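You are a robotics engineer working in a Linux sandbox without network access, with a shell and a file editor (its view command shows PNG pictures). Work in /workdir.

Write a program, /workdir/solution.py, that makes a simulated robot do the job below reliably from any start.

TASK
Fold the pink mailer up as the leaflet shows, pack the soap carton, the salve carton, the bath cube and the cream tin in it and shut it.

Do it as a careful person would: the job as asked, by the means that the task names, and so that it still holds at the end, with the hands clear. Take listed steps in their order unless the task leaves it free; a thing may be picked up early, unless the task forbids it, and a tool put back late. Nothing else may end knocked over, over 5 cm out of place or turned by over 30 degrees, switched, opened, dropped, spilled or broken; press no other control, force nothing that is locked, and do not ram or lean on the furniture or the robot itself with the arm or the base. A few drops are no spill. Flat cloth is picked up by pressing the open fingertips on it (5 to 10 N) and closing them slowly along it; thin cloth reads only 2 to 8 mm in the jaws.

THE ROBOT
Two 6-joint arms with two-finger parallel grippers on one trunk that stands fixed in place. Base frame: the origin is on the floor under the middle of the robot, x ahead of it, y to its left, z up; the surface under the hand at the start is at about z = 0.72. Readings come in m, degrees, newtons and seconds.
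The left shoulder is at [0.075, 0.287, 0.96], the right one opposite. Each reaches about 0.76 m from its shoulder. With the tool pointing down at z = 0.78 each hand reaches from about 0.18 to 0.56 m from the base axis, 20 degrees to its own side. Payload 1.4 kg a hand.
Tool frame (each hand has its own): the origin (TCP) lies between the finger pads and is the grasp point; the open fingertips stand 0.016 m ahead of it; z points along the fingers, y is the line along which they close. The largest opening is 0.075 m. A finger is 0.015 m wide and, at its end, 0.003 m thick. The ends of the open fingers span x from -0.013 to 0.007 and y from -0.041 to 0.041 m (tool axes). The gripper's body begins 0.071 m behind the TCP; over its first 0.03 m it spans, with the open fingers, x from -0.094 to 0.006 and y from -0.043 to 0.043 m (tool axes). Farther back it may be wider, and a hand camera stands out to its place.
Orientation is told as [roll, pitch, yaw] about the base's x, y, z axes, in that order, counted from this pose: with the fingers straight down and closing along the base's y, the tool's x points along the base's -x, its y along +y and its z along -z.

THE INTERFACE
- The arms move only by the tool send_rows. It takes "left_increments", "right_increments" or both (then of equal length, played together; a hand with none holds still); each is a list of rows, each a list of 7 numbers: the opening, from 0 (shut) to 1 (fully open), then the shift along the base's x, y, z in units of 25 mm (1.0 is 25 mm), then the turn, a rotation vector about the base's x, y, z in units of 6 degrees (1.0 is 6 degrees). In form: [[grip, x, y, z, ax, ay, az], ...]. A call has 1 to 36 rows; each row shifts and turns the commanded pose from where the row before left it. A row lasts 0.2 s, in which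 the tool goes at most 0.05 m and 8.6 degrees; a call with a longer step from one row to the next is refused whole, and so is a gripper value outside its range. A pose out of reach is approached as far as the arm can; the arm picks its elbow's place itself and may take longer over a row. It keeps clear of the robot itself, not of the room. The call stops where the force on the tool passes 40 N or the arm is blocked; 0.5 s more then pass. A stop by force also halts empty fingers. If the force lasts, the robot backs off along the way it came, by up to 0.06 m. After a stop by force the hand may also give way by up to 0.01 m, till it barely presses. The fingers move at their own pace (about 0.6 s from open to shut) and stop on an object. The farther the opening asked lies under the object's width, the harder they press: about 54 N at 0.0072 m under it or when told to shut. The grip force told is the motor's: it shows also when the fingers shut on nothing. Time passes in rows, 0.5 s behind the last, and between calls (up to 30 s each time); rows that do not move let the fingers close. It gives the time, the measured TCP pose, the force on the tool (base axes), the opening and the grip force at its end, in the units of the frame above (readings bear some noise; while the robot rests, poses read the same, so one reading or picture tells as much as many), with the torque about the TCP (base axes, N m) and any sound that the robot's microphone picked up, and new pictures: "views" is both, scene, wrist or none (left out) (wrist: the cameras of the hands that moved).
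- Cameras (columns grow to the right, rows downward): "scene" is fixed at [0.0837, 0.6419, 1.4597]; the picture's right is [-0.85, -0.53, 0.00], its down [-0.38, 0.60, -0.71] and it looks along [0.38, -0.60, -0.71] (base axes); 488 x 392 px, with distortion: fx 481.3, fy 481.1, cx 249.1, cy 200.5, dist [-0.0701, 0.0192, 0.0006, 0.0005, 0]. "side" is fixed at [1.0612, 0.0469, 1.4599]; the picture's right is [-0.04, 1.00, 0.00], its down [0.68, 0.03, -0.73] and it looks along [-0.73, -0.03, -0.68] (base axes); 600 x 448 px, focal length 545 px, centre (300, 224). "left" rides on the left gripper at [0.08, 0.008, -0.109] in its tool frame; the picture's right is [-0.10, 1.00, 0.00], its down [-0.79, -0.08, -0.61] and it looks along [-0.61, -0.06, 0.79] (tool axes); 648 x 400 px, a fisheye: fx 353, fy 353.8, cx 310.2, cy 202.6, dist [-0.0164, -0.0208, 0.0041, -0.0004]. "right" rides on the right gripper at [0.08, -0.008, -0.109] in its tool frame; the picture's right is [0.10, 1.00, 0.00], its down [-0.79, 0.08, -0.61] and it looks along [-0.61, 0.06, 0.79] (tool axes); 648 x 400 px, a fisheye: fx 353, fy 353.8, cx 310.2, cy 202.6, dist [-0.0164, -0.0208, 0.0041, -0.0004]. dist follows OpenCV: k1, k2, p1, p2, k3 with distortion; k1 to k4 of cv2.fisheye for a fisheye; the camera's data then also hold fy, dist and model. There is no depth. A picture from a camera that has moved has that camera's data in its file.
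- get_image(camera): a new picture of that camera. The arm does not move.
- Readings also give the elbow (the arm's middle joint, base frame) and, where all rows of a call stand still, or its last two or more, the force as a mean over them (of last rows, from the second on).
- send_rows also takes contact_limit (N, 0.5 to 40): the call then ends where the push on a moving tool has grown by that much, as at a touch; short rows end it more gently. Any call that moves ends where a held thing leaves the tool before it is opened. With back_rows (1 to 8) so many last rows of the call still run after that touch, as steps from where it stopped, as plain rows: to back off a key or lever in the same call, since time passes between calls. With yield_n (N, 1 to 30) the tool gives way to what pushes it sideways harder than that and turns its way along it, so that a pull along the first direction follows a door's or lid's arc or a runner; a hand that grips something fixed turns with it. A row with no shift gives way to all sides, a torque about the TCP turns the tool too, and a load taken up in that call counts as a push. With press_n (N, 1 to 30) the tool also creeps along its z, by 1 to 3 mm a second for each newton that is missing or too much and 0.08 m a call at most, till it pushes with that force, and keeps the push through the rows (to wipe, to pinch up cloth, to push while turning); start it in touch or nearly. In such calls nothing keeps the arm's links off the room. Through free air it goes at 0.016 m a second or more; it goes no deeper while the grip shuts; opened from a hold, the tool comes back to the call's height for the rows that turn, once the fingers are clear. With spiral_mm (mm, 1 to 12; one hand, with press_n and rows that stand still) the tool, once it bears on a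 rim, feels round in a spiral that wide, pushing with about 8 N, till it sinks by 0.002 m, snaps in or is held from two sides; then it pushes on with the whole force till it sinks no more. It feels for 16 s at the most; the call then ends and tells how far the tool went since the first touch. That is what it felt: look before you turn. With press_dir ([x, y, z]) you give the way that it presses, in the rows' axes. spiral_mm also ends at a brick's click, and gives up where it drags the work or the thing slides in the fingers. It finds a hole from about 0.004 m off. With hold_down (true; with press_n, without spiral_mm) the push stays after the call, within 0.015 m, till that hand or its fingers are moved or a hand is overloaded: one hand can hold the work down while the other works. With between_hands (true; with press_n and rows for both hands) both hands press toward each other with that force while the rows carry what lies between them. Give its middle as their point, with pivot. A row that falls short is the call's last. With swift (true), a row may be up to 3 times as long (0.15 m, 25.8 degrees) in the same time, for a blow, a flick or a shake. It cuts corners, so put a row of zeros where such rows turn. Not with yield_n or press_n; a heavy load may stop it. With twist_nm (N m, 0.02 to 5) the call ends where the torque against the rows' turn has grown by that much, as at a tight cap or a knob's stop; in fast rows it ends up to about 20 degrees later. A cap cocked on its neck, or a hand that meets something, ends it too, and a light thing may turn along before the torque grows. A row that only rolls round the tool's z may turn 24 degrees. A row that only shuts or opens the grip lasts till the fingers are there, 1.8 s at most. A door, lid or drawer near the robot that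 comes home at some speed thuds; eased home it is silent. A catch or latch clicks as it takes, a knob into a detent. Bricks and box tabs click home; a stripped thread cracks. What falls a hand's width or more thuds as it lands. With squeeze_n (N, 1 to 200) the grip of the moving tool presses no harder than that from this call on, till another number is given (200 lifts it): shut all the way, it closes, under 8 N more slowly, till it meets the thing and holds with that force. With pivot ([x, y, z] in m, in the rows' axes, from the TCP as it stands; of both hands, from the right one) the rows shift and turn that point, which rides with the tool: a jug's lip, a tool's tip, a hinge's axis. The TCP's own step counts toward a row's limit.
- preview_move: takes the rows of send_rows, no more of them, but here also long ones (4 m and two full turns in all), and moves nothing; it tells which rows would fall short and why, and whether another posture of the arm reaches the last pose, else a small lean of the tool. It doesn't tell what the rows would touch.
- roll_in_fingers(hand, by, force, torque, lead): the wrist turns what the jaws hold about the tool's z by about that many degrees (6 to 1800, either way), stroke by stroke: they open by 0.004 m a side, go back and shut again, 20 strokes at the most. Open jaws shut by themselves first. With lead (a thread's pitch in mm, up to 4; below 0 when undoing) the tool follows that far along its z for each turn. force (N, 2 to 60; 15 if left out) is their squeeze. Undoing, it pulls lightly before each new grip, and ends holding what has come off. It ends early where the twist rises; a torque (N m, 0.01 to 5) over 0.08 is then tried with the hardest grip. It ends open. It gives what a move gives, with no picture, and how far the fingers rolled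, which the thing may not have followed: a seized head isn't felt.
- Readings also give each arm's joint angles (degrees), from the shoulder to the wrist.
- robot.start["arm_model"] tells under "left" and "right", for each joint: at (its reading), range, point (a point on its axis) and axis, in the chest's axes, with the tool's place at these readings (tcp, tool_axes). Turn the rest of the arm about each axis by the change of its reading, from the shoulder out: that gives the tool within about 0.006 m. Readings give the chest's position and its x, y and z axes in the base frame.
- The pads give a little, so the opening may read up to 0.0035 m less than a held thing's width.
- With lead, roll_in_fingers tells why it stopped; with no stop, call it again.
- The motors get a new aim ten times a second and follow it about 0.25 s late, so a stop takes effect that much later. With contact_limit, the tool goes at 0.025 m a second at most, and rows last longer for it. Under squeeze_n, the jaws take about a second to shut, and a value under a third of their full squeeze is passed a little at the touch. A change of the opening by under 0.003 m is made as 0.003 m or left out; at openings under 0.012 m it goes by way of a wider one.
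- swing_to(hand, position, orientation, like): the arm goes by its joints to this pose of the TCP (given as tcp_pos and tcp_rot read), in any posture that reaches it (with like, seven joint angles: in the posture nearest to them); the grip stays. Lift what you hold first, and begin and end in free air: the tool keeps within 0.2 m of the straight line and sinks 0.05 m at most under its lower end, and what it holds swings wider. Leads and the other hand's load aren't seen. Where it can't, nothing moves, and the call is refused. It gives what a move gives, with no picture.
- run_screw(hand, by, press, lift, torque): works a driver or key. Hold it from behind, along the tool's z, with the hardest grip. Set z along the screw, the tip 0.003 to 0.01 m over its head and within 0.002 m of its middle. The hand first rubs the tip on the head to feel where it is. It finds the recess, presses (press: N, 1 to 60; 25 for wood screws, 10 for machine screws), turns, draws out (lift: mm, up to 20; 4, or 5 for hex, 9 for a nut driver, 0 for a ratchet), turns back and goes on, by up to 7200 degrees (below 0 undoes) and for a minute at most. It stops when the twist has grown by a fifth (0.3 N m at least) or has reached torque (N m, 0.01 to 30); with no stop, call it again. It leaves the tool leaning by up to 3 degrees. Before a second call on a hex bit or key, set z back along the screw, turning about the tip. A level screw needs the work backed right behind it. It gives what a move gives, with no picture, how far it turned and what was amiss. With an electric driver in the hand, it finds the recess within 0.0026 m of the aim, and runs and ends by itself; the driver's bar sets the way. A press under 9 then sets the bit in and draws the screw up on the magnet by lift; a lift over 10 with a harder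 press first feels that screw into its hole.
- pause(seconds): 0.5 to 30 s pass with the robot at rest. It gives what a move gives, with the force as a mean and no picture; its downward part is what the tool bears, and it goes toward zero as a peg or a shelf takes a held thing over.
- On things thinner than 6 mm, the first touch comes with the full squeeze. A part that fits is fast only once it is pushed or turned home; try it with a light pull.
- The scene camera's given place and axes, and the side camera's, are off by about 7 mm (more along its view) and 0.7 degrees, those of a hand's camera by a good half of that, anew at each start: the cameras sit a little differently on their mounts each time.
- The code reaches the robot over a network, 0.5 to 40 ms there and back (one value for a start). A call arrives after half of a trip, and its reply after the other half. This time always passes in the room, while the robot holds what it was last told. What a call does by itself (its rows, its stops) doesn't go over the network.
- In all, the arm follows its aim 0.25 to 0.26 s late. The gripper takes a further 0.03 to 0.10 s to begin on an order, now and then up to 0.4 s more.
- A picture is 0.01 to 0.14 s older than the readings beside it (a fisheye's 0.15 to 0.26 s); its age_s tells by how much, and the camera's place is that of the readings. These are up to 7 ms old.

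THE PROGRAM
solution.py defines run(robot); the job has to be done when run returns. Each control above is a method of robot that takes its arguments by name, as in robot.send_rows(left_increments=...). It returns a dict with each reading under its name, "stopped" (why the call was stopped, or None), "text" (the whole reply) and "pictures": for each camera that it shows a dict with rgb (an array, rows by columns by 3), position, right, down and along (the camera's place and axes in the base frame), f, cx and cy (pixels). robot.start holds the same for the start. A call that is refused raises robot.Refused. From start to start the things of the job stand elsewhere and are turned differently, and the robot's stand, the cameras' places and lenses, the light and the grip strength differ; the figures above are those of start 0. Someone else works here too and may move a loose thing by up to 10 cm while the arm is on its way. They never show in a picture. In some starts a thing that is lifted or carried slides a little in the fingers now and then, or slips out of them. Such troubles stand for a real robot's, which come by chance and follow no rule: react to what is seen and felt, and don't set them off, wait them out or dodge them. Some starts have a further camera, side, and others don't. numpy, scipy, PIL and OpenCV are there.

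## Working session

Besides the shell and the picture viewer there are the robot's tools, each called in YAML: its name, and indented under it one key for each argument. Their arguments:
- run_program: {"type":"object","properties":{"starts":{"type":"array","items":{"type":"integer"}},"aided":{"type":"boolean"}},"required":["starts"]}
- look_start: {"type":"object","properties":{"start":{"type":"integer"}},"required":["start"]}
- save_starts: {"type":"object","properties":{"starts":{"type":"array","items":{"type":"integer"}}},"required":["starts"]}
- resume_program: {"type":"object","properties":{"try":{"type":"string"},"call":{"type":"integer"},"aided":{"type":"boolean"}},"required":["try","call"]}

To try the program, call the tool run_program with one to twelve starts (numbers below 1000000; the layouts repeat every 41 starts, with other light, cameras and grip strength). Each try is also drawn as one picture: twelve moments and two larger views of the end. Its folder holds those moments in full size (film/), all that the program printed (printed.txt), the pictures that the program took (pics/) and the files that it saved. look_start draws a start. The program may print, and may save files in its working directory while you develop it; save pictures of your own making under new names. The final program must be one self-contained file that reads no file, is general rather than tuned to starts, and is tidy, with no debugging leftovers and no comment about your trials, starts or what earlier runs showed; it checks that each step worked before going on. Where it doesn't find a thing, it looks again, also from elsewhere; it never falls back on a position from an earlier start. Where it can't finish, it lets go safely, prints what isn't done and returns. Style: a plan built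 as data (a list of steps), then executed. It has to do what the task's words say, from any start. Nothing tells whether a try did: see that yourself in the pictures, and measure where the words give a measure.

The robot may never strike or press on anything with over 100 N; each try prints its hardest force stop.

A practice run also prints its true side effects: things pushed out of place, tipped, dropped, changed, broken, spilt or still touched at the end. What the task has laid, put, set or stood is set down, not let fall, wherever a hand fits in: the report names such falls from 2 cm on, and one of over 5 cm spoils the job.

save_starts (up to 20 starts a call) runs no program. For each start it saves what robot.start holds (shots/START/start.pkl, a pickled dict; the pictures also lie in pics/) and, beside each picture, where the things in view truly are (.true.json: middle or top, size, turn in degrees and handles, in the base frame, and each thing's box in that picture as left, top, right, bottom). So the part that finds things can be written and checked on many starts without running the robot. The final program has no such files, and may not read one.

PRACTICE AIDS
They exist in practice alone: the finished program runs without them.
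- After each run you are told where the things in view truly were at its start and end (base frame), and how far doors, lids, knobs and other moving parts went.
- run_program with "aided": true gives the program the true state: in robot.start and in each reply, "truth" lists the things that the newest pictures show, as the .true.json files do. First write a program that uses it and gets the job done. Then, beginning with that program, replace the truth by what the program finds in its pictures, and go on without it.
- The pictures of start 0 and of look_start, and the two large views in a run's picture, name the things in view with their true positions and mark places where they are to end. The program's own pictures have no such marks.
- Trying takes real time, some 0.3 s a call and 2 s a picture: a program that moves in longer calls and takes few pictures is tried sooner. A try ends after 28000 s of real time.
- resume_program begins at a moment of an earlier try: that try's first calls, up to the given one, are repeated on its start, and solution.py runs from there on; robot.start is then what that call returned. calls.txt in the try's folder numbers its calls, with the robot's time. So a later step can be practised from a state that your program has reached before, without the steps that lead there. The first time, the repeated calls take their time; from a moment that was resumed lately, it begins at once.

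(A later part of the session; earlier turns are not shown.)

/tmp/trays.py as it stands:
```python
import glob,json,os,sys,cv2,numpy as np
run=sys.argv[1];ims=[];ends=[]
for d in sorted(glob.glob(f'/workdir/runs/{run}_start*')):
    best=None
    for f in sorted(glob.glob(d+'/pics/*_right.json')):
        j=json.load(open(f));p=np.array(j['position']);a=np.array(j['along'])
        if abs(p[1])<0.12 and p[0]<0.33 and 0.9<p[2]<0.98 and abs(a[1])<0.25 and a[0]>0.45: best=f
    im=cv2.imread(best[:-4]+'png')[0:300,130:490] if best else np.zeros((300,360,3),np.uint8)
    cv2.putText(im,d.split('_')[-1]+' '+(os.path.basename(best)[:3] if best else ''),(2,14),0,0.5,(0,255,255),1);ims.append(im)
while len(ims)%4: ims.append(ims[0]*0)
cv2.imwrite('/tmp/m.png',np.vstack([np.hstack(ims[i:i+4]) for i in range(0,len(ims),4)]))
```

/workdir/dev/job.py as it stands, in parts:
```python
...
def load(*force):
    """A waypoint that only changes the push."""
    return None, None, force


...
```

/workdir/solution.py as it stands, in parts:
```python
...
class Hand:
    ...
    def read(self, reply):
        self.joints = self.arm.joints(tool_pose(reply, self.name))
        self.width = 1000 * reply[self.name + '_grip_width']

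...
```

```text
truly, at the start (base frame, m): pink mailer middle [0.348, 0.119, 0.721], turned -103.0 degrees; soap carton middle [0.328, 0.407, 0.73], turned -121.0 degrees; pink mailer inside top [0.352, 0.118, 0.723], turned -103.0 degrees; salve carton middle [0.328, -0.189, 0.73], turned -76.0 degrees; bath cube middle [0.414, 0.454, 0.731], turned -94.0 degrees; cream tin middle [0.429, -0.204, 0.729], turned -85.0 degrees; pink mailer left front ear middle [0.295, 0.253, 0.721], turned to -0.0 degrees (shut 90.0, open 0.0); pink mailer right inner wall middle [0.304, -0.068, 0.721], turned to 0.0 degrees (shut 90.0, open 0.0); pink mailer right wall top middle [0.311, -0.037, 0.721], turned to 0.0 degrees (shut 90.0, open 0.0); pink mailer left outer wall middle [0.377, 0.243, 0.721], turned to -0.0 degrees (shut 90.0, open 0.0); pink mailer left wall top middle [0.384, 0.274, 0.721], turned to 0.0 degrees (shut 90.0, open 0.0); pink mailer right outer wall middle [0.319, -0.005, 0.721], turned to -0.0 degrees (shut 90.0, open 0.0); pink mailer left inner wall middle [0.391, 0.305, 0.721], turned to 0.0 degrees (shut 90.0, open 0.0); pink mailer right front ear middle [0.241, 0.022, 0.721], turned to -0.0 degrees (shut 90.0, open 0.0); pink mailer front wall middle [0.267, 0.138, 0.721], turned to 0.0 degrees (shut 90.0, open 0.0); pink mailer right back ear middle [0.4, -0.015, 0.721], turned to 0.0 degrees (shut 90.0, open 0.0)
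truly, at the end (base frame, m): pink mailer left wall top middle [0.392, 0.076, 0.779], turned to 93.7 degrees (shut 90.0, open 0.0); pink mailer right wall top middle [0.388, -0.115, 0.779], turned to 92.8 degrees (shut 90.0, open 0.0); pink mailer left outer wall middle [0.392, 0.079, 0.751], turned to 89.5 degrees (shut 90.0, open 0.0); pink mailer right outer wall middle [0.388, -0.118, 0.751], turned to 89.5 degrees (shut 90.0, open 0.0); pink mailer left inner wall middle [0.392, 0.072, 0.751], turned to 85.6 degrees (shut 90.0, open 0.0); pink mailer right inner wall middle [0.389, -0.111, 0.751], turned to 86.5 degrees (shut 90.0, open 0.0); pink mailer left lid wing middle [0.393, 0.063, 0.757], turned to 103.3 degrees (shut 90.0, open 0.0); pink mailer right lid wing middle [0.389, -0.101, 0.757], turned to 103.3 degrees (shut 90.0, open 0.0); pink mailer lid middle [0.391, -0.019, 0.777], turned to 91.2 degrees (shut 90.0, open 0.0); pink mailer back wall middle [0.444, -0.02, 0.751], turned to 91.3 degrees (shut 90.0, open 0.0); pink mailer front wall middle [0.336, -0.018, 0.75], turned to 89.1 degrees (shut 90.0, open 0.0); mailer leaflet middle [0.768, 0.19, 0.853], turned -90.0 degrees
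truly, parts that move: pink mailer left front ear turns from 90 (shut) to 0 (open) degrees: -0 at the start, -12.6 to 161.7 on the way, 89.5 at the end; pink mailer right inner wall turns from 90 (shut) to 0 (open) degrees: 0 at the start, 0 to 109.7 on the way, 86.5 at the end; pink mailer right wall top turns from 90 (shut) to 0 (open) degrees: 0 at the start, -0.4 to 97.7 on the way, 92.8 at the end; pink mailer left outer wall turns from 90 (shut) to 0 (open) degrees: -0 at the start, -0.1 to 90.4 on the way, 89.5 at the end; pink mailer left wall top turns from 90 (shut) to 0 (open) degrees: 0 at the start, -0.4 to 100.5 on the way, 93.7 at the end; pink mailer right outer wall turns from 90 (shut) to 0 (open) degrees: -0 at the start, -0.1 to 90.4 on the way, 89.5 at the end; pink mailer left inner wall turns from 90 (shut) to 0 (open) degrees: 0 at the start, 0 to 108 on the way, 85.6 at the end; pink mailer right front ear turns from 90 (shut) to 0 (open) degrees: -0 at the start, -35.1 to 162.3 on the way, 89.5 at the end

start 74: the program ran to its end; ended at 1116 s after 599 calls; force stops 0; side effects: none; picture: runs/140_start74/film.png
truly, at the start (base frame, m): pink mailer middle [0.369, 0.064, 0.721], turned -101.0 degrees; soap carton middle [0.339, 0.364, 0.73], turned -107.0 degrees; pink mailer inside top [0.373, 0.063, 0.723], turned -101.0 degrees; salve carton middle [0.331, -0.264, 0.73], turned -58.0 degrees; bath cube middle [0.42, 0.33, 0.731], turned -90.0 degrees; cream tin middle [0.405, -0.28, 0.729], turned -81.0 degrees; pink mailer right wall top middle [0.338, -0.093, 0.721], turned to 0.0 degrees (shut 90.0, open 0.0); pink mailer left front ear middle [0.312, 0.196, 0.721], turned to -0.0 degrees (shut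 90.0, open 0.0); pink mailer right outer wall middle [0.344, -0.061, 0.721], turned to -0.0 degrees (shut 90.0, open 0.0); pink mailer right inner wall middle [0.332, -0.124, 0.721], turned to 0.0 degrees (shut 90.0, open 0.0); pink mailer left outer wall middle [0.394, 0.189, 0.721], turned to -0.0 degrees (shut 90.0, open 0.0); pink mailer left wall top middle [0.4, 0.221, 0.721], turned to 0.0 degrees (shut 90.0, open 0.0); pink mailer right front ear middle [0.266, -0.037, 0.721], turned to -0.0 degrees (shut 90.0, open 0.0); pink mailer left inner wall middle [0.406, 0.252, 0.721], turned to 0.0 degrees (shut 90.0, open 0.0); pink mailer right back ear middle [0.426, -0.068, 0.721], turned to 0.0 degrees (shut 90.0, open 0.0); pink mailer front wall middle [0.288, 0.08, 0.721], turned to 0.0 degrees (shut 90.0, open 0.0)
truly, at the end (base frame, m): pink mailer left wall top middle [0.414, 0.072, 0.779], turned to 93.2 degrees (shut 90.0, open 0.0); pink mailer right wall top middle [0.4, -0.118, 0.779], turned to 92.3 degrees (shut 90.0, open 0.0); pink mailer left outer wall middle [0.414, 0.075, 0.751], turned to 89.5 degrees (shut 90.0, open 0.0); pink mailer left inner wall middle [0.414, 0.068, 0.751], turned to 86.1 degrees (shut 90.0, open 0.0); pink mailer left lid wing middle [0.413, 0.059, 0.757], turned to 103.3 degrees (shut 90.0, open 0.0); pink mailer right outer wall middle [0.4, -0.121, 0.751], turned to 89.5 degrees (shut 90.0, open 0.0); pink mailer right inner wall middle [0.4, -0.114, 0.751], turned to 87.0 degrees (shut 90.0, open 0.0); pink mailer right lid wing middle [0.402, -0.105, 0.757], turned to 103.3 degrees (shut 90.0, open 0.0); pink mailer lid middle [0.407, -0.023, 0.777], turned to 91.2 degrees (shut 90.0, open 0.0); pink mailer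 front wall middle [0.353, -0.019, 0.75], turned to 89.1 degrees (shut 90.0, open 0.0); pink mailer back wall middle [0.46, -0.027, 0.751], turned to 91.3 degrees (shut 90.0, open 0.0); mailer leaflet middle [0.77, 0.02, 0.853], turned -90.0 degrees
truly, parts that move: pink mailer right wall top turns from 90 (shut) to 0 (open) degrees: 0 at the start, -0.5 to 94.4 on the way, 92.3 at the end; pink mailer left front ear turns from 90 (shut) to 0 (open) degrees: -0 at the start, -12.5 to 161.8 on the way, 89.5 at the end; pink mailer right outer wall turns from 90 (shut) to 0 (open) degrees: -0 at the start, -0 to 90.5 on the way, 89.5 at the end; pink mailer right inner wall turns from 90 (shut) to 0 (open) degrees: 0 at the start, 0 to 117.8 on the way, 87 at the end; pink mailer left outer wall turns from 90 (shut) to 0 (open) degrees: -0 at the start, -0 to 90.4 on the way, 89.5 at the end; pink mailer left wall top turns from 90 (shut) to 0 (open) degrees: 0 at the start, -0.4 to 99 on the way, 93.2 at the end; pink mailer right front ear turns from 90 (shut) to 0 (open) degrees: -0 at the start, -36.1 to 160.9 on the way, 89.5 at the end; pink mailer left inner wall turns from 90 (shut) to 0 (open) degrees: 0 at the start, 0 to 109.1 on the way, 86.1 at the end

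start 75: the program ran to its end; ended at 1088 s after 597 calls; force stops 0; side effects: none; picture: runs/140_start75/film.png
truly, at the start (base frame, m): pink mailer middle [0.447, 0.029, 0.721], turned -117.0 degrees; soap carton middle [0.422, 0.41, 0.73], turned -80.0 degrees; pink mailer inside top [0.45, 0.027, 0.723], turned -117.0 degrees; salve carton middle [0.424, -0.246, 0.73], turned -72.0 degrees; bath cube middle [0.502, 0.405, 0.731], turned -79.0 degrees; cream tin middle [0.521, -0.237, 0.729], turned -115.0 degrees; pink mailer right front ear middle [0.32, -0.04, 0.721], turned to -0.0 degrees (shut 90.0, open 0.0); pink mailer right wall top middle [0.374, -0.113, 0.721], turned to 0.0 degrees (shut 90.0, open 0.0); pink mailer right outer wall middle [0.389, -0.085, 0.721], turned to -0.0 degrees (shut 90.0, open 0.0); pink mailer right inner wall middle [0.36, -0.142, 0.721], turned to 0.0 degrees (shut 90.0, open 0.0); pink mailer front wall middle [0.373, 0.067, 0.721], turned to 0.0 degrees (shut 90.0, open 0.0); pink mailer left front ear middle [0.427, 0.172, 0.721], turned to -0.0 degrees (shut 90.0, open 0.0); pink mailer right back ear middle [0.466, -0.113, 0.721], turned to 0.0 degrees (shut 90.0, open 0.0); pink mailer left outer wall middle [0.504, 0.143, 0.721], turned to -0.0 degrees (shut 90.0, open 0.0); pink mailer left wall top middle [0.519, 0.172, 0.721], turned to 0.0 degrees (shut 90.0, open 0.0); pink mailer back wall middle [0.521, -0.008, 0.721], turned to -0.0 degrees (shut 90.0, open 0.0)
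truly, at the end (base frame, m): pink mailer left wall top middle [0.415, 0.056, 0.779], turned to 94.6 degrees (shut 90.0, open 0.0); pink mailer right wall top middle [0.401, -0.134, 0.779], turned to 92.5 degrees (shut 90.0, open 0.0); pink mailer left outer wall middle [0.415, 0.059, 0.751], turned to 89.6 degrees (shut 90.0, open 0.0); pink mailer right outer wall middle [0.401, -0.137, 0.751], turned to 89.5 degrees (shut 90.0, open 0.0); pink mailer left inner wall middle [0.415, 0.052, 0.75], turned to 85.4 degrees (shut 90.0, open 0.0); pink mailer left lid wing middle [0.415, 0.043, 0.757], turned to 103.2 degrees (shut 90.0, open 0.0); pink mailer right inner wall middle [0.401, -0.13, 0.751], turned to 86.8 degrees (shut 90.0, open 0.0); pink mailer right lid wing middle [0.403, -0.121, 0.756], turned to 103.2 degrees (shut 90.0, open 0.0); pink mailer lid middle [0.409, -0.039, 0.777], turned to 91.3 degrees (shut 90.0, open 0.0); pink mailer front wall middle [0.354, -0.035, 0.75], turned to 89.2 degrees (shut 90.0, open 0.0); pink mailer back wall middle [0.461, -0.043, 0.751], turned to 91.2 degrees (shut 90.0, open 0.0); mailer leaflet middle [0.867, 0.097, 0.853], turned -90.0 degrees
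truly, parts that move: pink mailer right front ear turns from 90 (shut) to 0 (open) degrees: -0 at the start, -9.5 to 164.8 on the way, 89.5 at the end; pink mailer right wall top turns from 90 (shut) to 0 (open) degrees: 0 at the start, -0.8 to 96.3 on the way, 92.5 at the end; pink mailer right outer wall turns from 90 (shut) to 0 (open) degrees: -0 at the start, -0.1 to 90.4 on the way, 89.5 at the end; pink mailer right inner wall turns from 90 (shut) to 0 (open) degrees: 0 at the start, 0 to 112.1 on the way, 86.8 at the end; pink mailer front wall turns from 90 (shut) to 0 (open) degrees: 0 at the start, 0 to 146.3 on the way, 89.2 at the end; pink mailer left front ear turns from 90 (shut) to 0 (open) degrees: -0 at the start, -34.4 to 159.1 on the way, 89.5 at the end; pink mailer right back ear turns from 90 (shut) to 0 (open) degrees: 0 at the start, -1.2 to 156.5 on the way, 89.5 at the end; pink mailer left outer wall turns from 90 (shut) to 0 (open) degrees: -0 at the start, -0.1 to 90.4 on the way, 89.6 at the end

start 76: the program ran to its end; ended at 1286 s after 701 calls; force stops 0; side effects: none; picture: runs/140_start76/film.png
truly, at the start (base frame, m): pink mailer middle [0.364, 0.185, 0.721], turned -116.0 degrees; soap carton middle [0.323, 0.445, 0.73], turned -76.0 degrees; pink mailer inside top [0.368, 0.183, 0.723], turned -116.0 degrees; salve carton middle [0.311, -0.194, 0.73], turned -123.0 degrees; bath cube middle [0.394, 0.445, 0.731], turned -90.0 degrees; cream tin middle [0.424, -0.171, 0.729], turned -117.0 degrees; pink mailer right inner wall middle [0.281, 0.012, 0.721], turned to 0.0 degrees (shut 90.0, open 0.0); pink mailer left front ear middle [0.342, 0.327, 0.721], turned to -0.0 degrees (shut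 90.0, open 0.0); pink mailer right wall top middle [0.295, 0.041, 0.721], turned to 0.0 degrees (shut 90.0, open 0.0); pink mailer right outer wall middle [0.309, 0.07, 0.721], turned to -0.0 degrees (shut 90.0, open 0.0); pink mailer left outer wall middle [0.419, 0.3, 0.721], turned to -0.0 degrees (shut 90.0, open 0.0); pink mailer left wall top middle [0.433, 0.329, 0.721], turned to 0.0 degrees (shut 90.0, open 0.0); pink mailer left inner wall middle [0.447, 0.358, 0.721], turned to 0.0 degrees (shut 90.0, open 0.0); pink mailer right back ear middle [0.386, 0.043, 0.721], turned to 0.0 degrees (shut 90.0, open 0.0); pink mailer right front ear middle [0.239, 0.113, 0.721], turned to -0.0 degrees (shut 90.0, open 0.0); pink mailer front wall middle [0.289, 0.221, 0.721], turned to 0.0 degrees (shut 90.0, open 0.0)
truly, at the end (base frame, m): pink mailer middle [0.414, -0.023, 0.721], turned -91.0 degrees; pink mailer right wall top middle [0.411, -0.118, 0.779], turned to 94.1 degrees (shut 90.0, open 0.0); pink mailer left wall top middle [0.416, 0.073, 0.779], turned to 93.7 degrees (shut 90.0, open 0.0); pink mailer right outer wall middle [0.411, -0.121, 0.751], turned to 89.6 degrees (shut 90.0, open 0.0); pink mailer right inner wall middle [0.411, -0.114, 0.751], turned to 86.1 degrees (shut 90.0, open 0.0); pink mailer left outer wall middle [0.416, 0.076, 0.751], turned to 89.5 degrees (shut 90.0, open 0.0); pink mailer right lid wing middle [0.412, -0.105, 0.757], turned to 103.2 degrees (shut 90.0, open 0.0); pink mailer left inner wall middle [0.416, 0.069, 0.751], turned to 85.6 degrees (shut 90.0, open 0.0); pink mailer left lid wing middle [0.416, 0.06, 0.757], turned to 103.3 degrees (shut 90.0, open 0.0); pink mailer lid middle [0.414, -0.023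, 0.777], turned to 91.2 degrees (shut 90.0, open 0.0); pink mailer front wall middle [0.359, -0.021, 0.75], turned to 89.1 degrees (shut 90.0, open 0.0); pink mailer back wall middle [0.467, -0.024, 0.751], turned to 91.3 degrees (shut 90.0, open 0.0); mailer leaflet middle [0.77, 0.12, 0.853], turned -90.0 degrees
truly, parts that move: pink mailer right inner wall turns from 90 (shut) to 0 (open) degrees: 0 at the start, -0.6 to 112.5 on the way, 86.1 at the end; pink mailer left front ear turns from 90 (shut) to 0 (open) degrees: -0 at the start, -35.9 to 162.4 on the way, 89.5 at the end; pink mailer right wall top turns from 90 (shut) to 0 (open) degrees: 0 at the start, -0.4 to 112.9 on the way, 94.1 at the end; pink mailer right outer wall turns from 90 (shut) to 0 (open) degrees: -0 at the start, -0 to 93.1 on the way, 89.6 at the end; pink mailer left outer wall turns from 90 (shut) to 0 (open) degrees: -0 at the start, -0.2 to 90.4 on the way, 89.5 at the end; pink mailer left wall top turns from 90 (shut) to 0 (open) degrees: 0 at the start, -0.4 to 99.2 on the way, 93.7 at the end; pink mailer left inner wall turns from 90 (shut) to 0 (open) degrees: 0 at the start, 0 to 108.5 on the way, 85.6 at the end; pink mailer right back ear turns from 90 (shut) to 0 (open) degrees: 0 at the start, -29.2 to 157.7 on the way, 89.5 at the end
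fold the right side wall: the inner wall does not go down
fold the right side wall: the inner wall does not go down

start 77: the program ran to its end; ended at 1111 s after 591 calls; force stops 0; side effects: none; picture: runs/140_start77/film.png
truly, at the start (base frame, m): pink mailer middle [0.393, -0.002, 0.721], turned -104.0 degrees; soap carton middle [0.34, 0.325, 0.73], turned -70.0 degrees; pink mailer inside top [0.397, -0.003, 0.723], turned -104.0 degrees; salve carton middle [0.344, -0.314, 0.73], turned -108.0 degrees; bath cube middle [0.444, 0.35, 0.731], turned -82.0 degrees; cream tin middle [0.478, -0.275, 0.729], turned -73.0 degrees; pink mailer left inner wall middle [0.439, 0.184, 0.721], turned to 0.0 degrees (shut 90.0, open 0.0); pink mailer left front ear middle [0.342, 0.132, 0.721], turned to -0.0 degrees (shut 90.0, open 0.0); pink mailer left wall top middle [0.431, 0.153, 0.721], turned to 0.0 degrees (shut 90.0, open 0.0); pink mailer left outer wall middle [0.424, 0.122, 0.721], turned to -0.0 degrees (shut 90.0, open 0.0); pink mailer left back ear middle [0.501, 0.093, 0.721], turned to 0.0 degrees (shut 90.0, open 0.0); pink mailer front wall middle [0.313, 0.017, 0.721], turned to 0.0 degrees (shut 90.0, open 0.0); pink mailer right front ear middle [0.286, -0.098, 0.721], turned to -0.0 degrees (shut 90.0, open 0.0); pink mailer right outer wall middle [0.363, -0.126, 0.721], turned to -0.0 degrees (shut 90.0, open 0.0); pink mailer right wall top middle [0.355, -0.158, 0.721], turned to 0.0 degrees (shut 90.0, open 0.0); pink mailer right inner wall middle [0.347, -0.188, 0.721], turned to 0.0 degrees (shut 90.0, open 0.0)
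truly, at the end (base frame, m): pink mailer left wall top middle [0.426, 0.048, 0.779], turned to 93.7 degrees (shut 90.0, open 0.0); pink mailer right wall top middle [0.404, -0.141, 0.779], turned to 92.8 degrees (shut 90.0, open 0.0); pink mailer left outer wall middle [0.426, 0.051, 0.751], turned to 89.5 degrees (shut 90.0, open 0.0); pink mailer left inner wall middle [0.425, 0.044, 0.751], turned to 85.6 degrees (shut 90.0, open 0.0); pink mailer left lid wing middle [0.425, 0.035, 0.757], turned to 103.3 degrees (shut 90.0, open 0.0); pink mailer right outer wall middle [0.404, -0.145, 0.751], turned to 89.5 degrees (shut 90.0, open 0.0); pink mailer right inner wall middle [0.404, -0.138, 0.751], turned to 86.5 degrees (shut 90.0, open 0.0); pink mailer right lid wing middle [0.406, -0.128, 0.757], turned to 103.2 degrees (shut 90.0, open 0.0); pink mailer lid middle [0.415, -0.047, 0.777], turned to 91.2 degrees (shut 90.0, open 0.0); pink mailer back wall middle [0.468, -0.053, 0.751], turned to 91.3 degrees (shut 90.0, open 0.0); pink mailer front wall middle [0.361, -0.041, 0.75], turned to 89.1 degrees (shut 90.0, open 0.0); mailer leaflet middle [0.82, 0.02, 0.853], turned -90.0 degrees
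truly, parts that move: pink mailer left inner wall turns from 90 (shut) to 0 (open) degrees: 0 at the start, -0.9 to 110.6 on the way, 85.6 at the end; pink mailer left front ear turns from 90 (shut) to 0 (open) degrees: -0 at the start, -35.8 to 161.4 on the way, 89.5 at the end; pink mailer left wall top turns from 90 (shut) to 0 (open) degrees: 0 at the start, -1.3 to 102.2 on the way, 93.7 at the end; pink mailer left outer wall turns from 90 (shut) to 0 (open) degrees: -0 at the start, -0.1 to 90.4 on the way, 89.5 at the end; pink mailer left back ear turns from 90 (shut) to 0 (open) degrees: 0 at the start, -1.2 to 159.7 on the way, 89.5 at the end; pink mailer front wall turns from 90 (shut) to 0 (open) degrees: 0 at the start, -0.2 to 147.3 on the way, 89.1 at the end; pink mailer right front ear turns from 90 (shut) to 0 (open) degrees: -0 at the start, -11.2 to 161.6 on the way, 89.5 at the end; pink mailer right outer wall turns from 90 (shut) to 0 (open) degrees: -0 at the start, -0 to 90.4 on the way, 89.5 at the end

start 78: the program ran to its end; ended at 1172 s after 623 calls; force stops 0; side effects: none; picture: runs/140_start78/film.png
truly, at the start (base frame, m): pink mailer middle [0.366, -0.018, 0.721], turned -85.0 degrees; soap carton middle [0.311, 0.261, 0.73], turned -88.0 degrees; pink mailer inside top [0.37, -0.017, 0.723], turned -85.0 degrees; salve carton middle [0.319, -0.34, 0.73], turned -75.0 degrees; bath cube middle [0.396, 0.298, 0.731], turned -88.0 degrees; cream tin middle [0.391, -0.326, 0.729], turned -92.0 degrees; pink mailer right wall top middle [0.381, -0.177, 0.721], turned to 0.0 degrees (shut 90.0, open 0.0); pink mailer right inner wall middle [0.384, -0.209, 0.721], turned to 0.0 degrees (shut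 90.0, open 0.0); pink mailer right outer wall middle [0.378, -0.145, 0.721], turned to -0.0 degrees (shut 90.0, open 0.0); pink mailer right front ear middle [0.296, -0.144, 0.721], turned to -0.0 degrees (shut 90.0, open 0.0); pink mailer right back ear middle [0.459, -0.128, 0.721], turned to 0.0 degrees (shut 90.0, open 0.0); pink mailer left wall top middle [0.351, 0.141, 0.721], turned to 0.0 degrees (shut 90.0, open 0.0); pink mailer left inner wall middle [0.348, 0.173, 0.721], turned to 0.0 degrees (shut 90.0, open 0.0); pink mailer left front ear middle [0.274, 0.092, 0.721], turned to -0.0 degrees (shut 90.0, open 0.0); pink mailer left outer wall middle [0.354, 0.109, 0.721], turned to -0.0 degrees (shut 90.0, open 0.0); pink mailer front wall middle [0.284, -0.026, 0.721], turned to 0.0 degrees (shut 90.0, open 0.0)
truly, at the end (base frame, m): pink mailer middle [0.396, -0.024, 0.721], turned -92.0 degrees; pink mailer left wall top middle [0.399, 0.071, 0.779], turned to 93.2 degrees (shut 90.0, open 0.0); pink mailer right wall top middle [0.393, -0.12, 0.78], turned to 90.1 degrees (shut 90.0, open 0.0); pink mailer left outer wall middle [0.399, 0.074, 0.751], turned to 89.5 degrees (shut 90.0, open 0.0); pink mailer right outer wall middle [0.393, -0.123, 0.751], turned to 89.5 degrees (shut 90.0, open 0.0); pink mailer left inner wall middle [0.399, 0.067, 0.751], turned to 86.1 degrees (shut 90.0, open 0.0); pink mailer left lid wing middle [0.399, 0.058, 0.757], turned to 103.3 degrees (shut 90.0, open 0.0); pink mailer right inner wall middle [0.393, -0.116, 0.751], turned to 89.2 degrees (shut 90.0, open 0.0); pink mailer right lid wing middle [0.394, -0.106, 0.757], turned to 103.2 degrees (shut 90.0, open 0.0); pink mailer lid middle [0.396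, -0.024, 0.777], turned to 91.2 degrees (shut 90.0, open 0.0); pink mailer back wall middle [0.449, -0.026, 0.751], turned to 91.3 degrees (shut 90.0, open 0.0); pink mailer front wall middle [0.342, -0.023, 0.75], turned to 89.1 degrees (shut 90.0, open 0.0); mailer leaflet middle [0.77, -0.03, 0.853], turned -90.0 degrees
truly, parts that move: pink mailer right wall top turns from 90 (shut) to 0 (open) degrees: 0 at the start, -0.6 to 98.2 on the way, 90.1 at the end; pink mailer right inner wall turns from 90 (shut) to 0 (open) degrees: 0 at the start, 0 to 116.6 on the way, 89.2 at the end; pink mailer right outer wall turns from 90 (shut) to 0 (open) degrees: -0 at the start, -0.1 to 90.5 on the way, 89.5 at the end; pink mailer right front ear turns from 90 (shut) to 0 (open) degrees: -0 at the start, -9.1 to 161 on the way, 89.5 at the end; pink mailer right back ear turns from 90 (shut) to 0 (open) degrees: 0 at the start, -1.1 to 153.9 on the way, 89.5 at the end; pink mailer left wall top turns from 90 (shut) to 0 (open) degrees: 0 at the start, -1.3 to 103.5 on the way, 93.2 at the end; pink mailer left inner wall turns from 90 (shut) to 0 (open) degrees: 0 at the start, 0 to 110.6 on the way, 86.1 at the end; pink mailer left front ear turns from 90 (shut) to 0 (open) degrees: -0 at the start, -35.3 to 161.4 on the way, 89.5 at the end
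```

```bash
cd /workdir/dev; python3 /tmp/trays.py 140; cat > /tmp/t.py <<'E'
import glob,json,os,cv2,numpy as np
ims=[]
for d in sorted(glob.glob('/workdir/runs/140_start*')):
    f=sorted(glob.glob(d+'/pics/*_right.png'))[-1];im=cv2.imread(f)[0:260,150:500];cv2.putText(im,d.split('_')[-1],(2,14),0,0.5,(0,255,255),1);ims.append(im)
cv2.imwrite('/tmp/e.png',np.vstack([np.hstack(ims[i:i+4]) for i in range(0,len(ims),4)]))
ims=[]
for d in sorted(glob.glob('/workdir/runs/140_start*')):
    row=[]
    for f in sorted(glob.glob(d+'/pics/*_left.json')+glob.glob(d+'/pics/*_right.json')):
        j=json.load(open(f));p=np.array(j['position']);a=np.array(j['along'])
        if int(os.path.basename(f)[:3])>400 and 0.86<p[2]<0.91 and a[0]>0.8 and -0.58<a[2]<-0.2 and -0.12<p[1]<0.1:
            im=cv2.imread(f[:-4]+'png')[90:240,220:400];im=(255*(im/255.)**0.6).astype(np.uint8);cv2.putText(im,d[-2:]+' '+os.path.basename(f)[:3],(2,14),0,0.5,(0,255,255),1);row.append(im)
    print(d[-2:],len(row));ims+=(row+[np.zeros((150,180,3),np.uint8)]*4)[:4]
cv2.imwrite('/tmp/g.png',np.vstack([np.hstack(ims[i:i+8]) for i in range(0,len(ims),8)]))
E
python3 /tmp/t.py | tr '\n' ';'
```

```text
61 4;64 5;69 5;70 4;71 4;72 4;73 4;74 4;75 4;76 5;77 4;78 4;
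```

View /tmp/m.png

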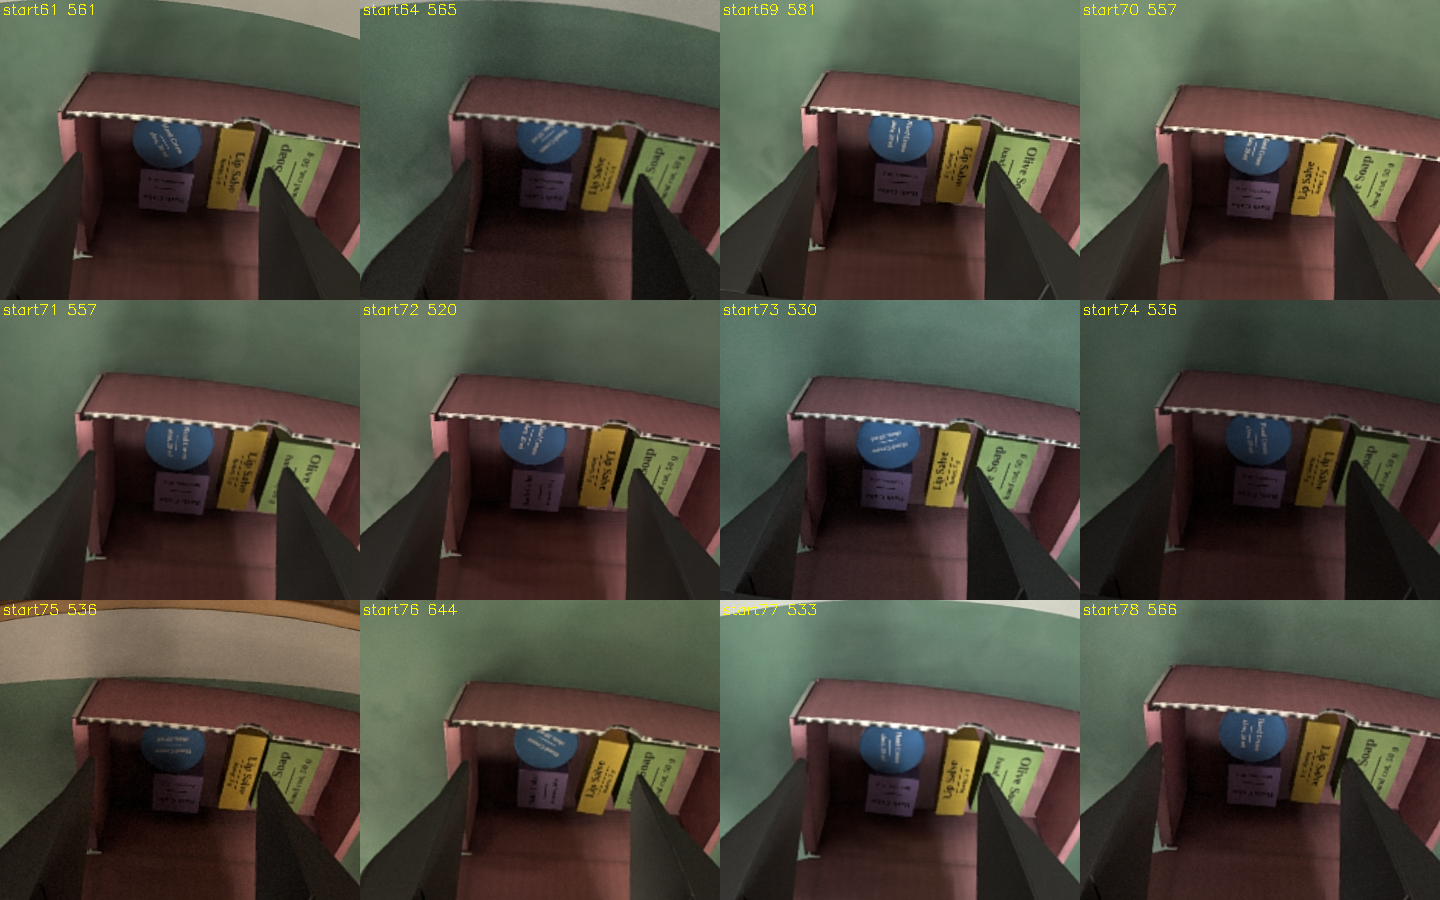

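View /tmp/e.png

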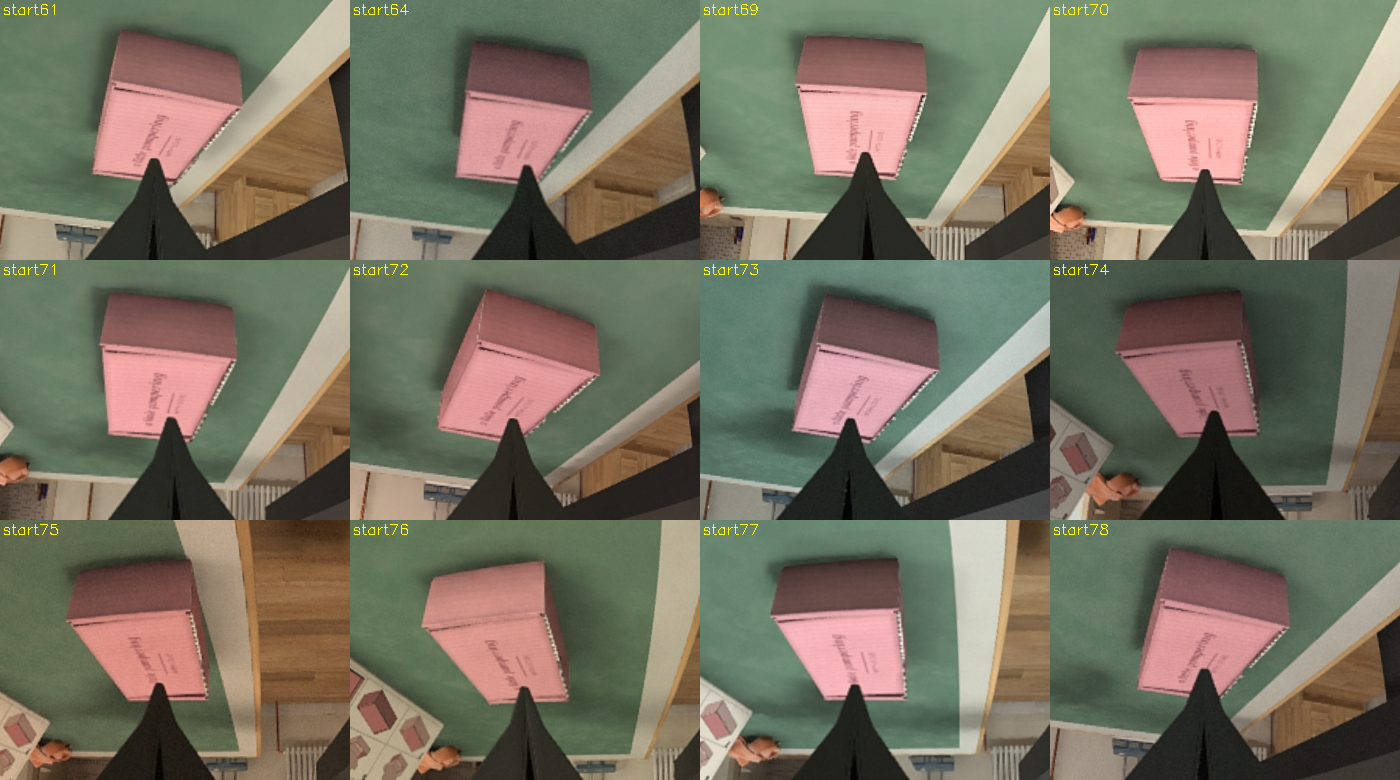

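View /tmp/g.png

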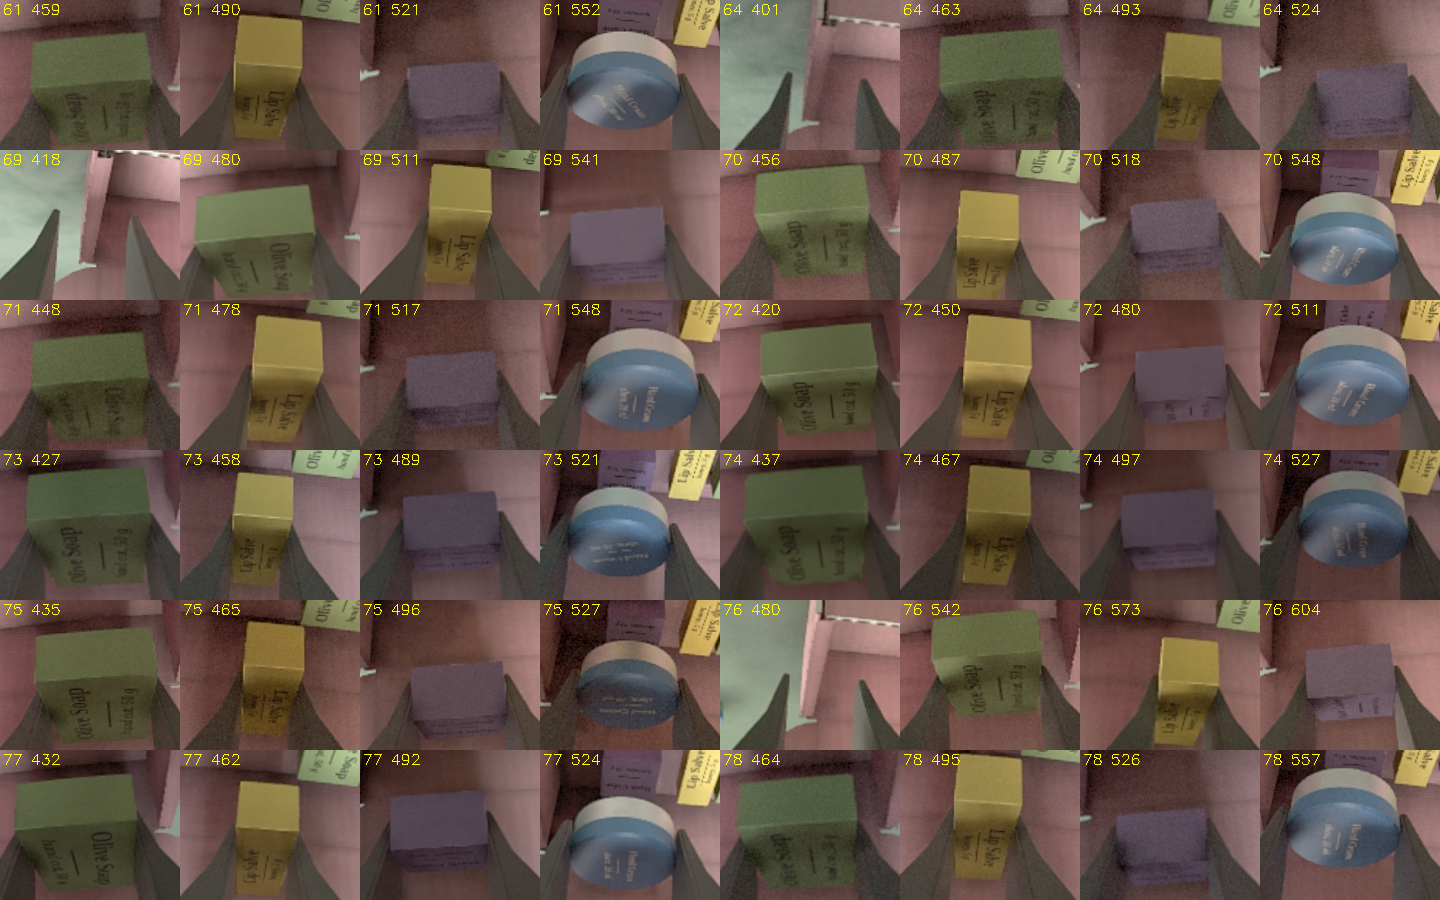

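```bash
cd /workdir && cmp solution.py dev/sol_v5.py && echo same && python3 -c "import ast;ast.parse(open('solution.py').read());print('parses')" && grep -nE "open\(|pickle|np\.load|imread|truth|\.json" solution.py; wc -l solution.py
```

```text
same
parses
2240 solution.py
```

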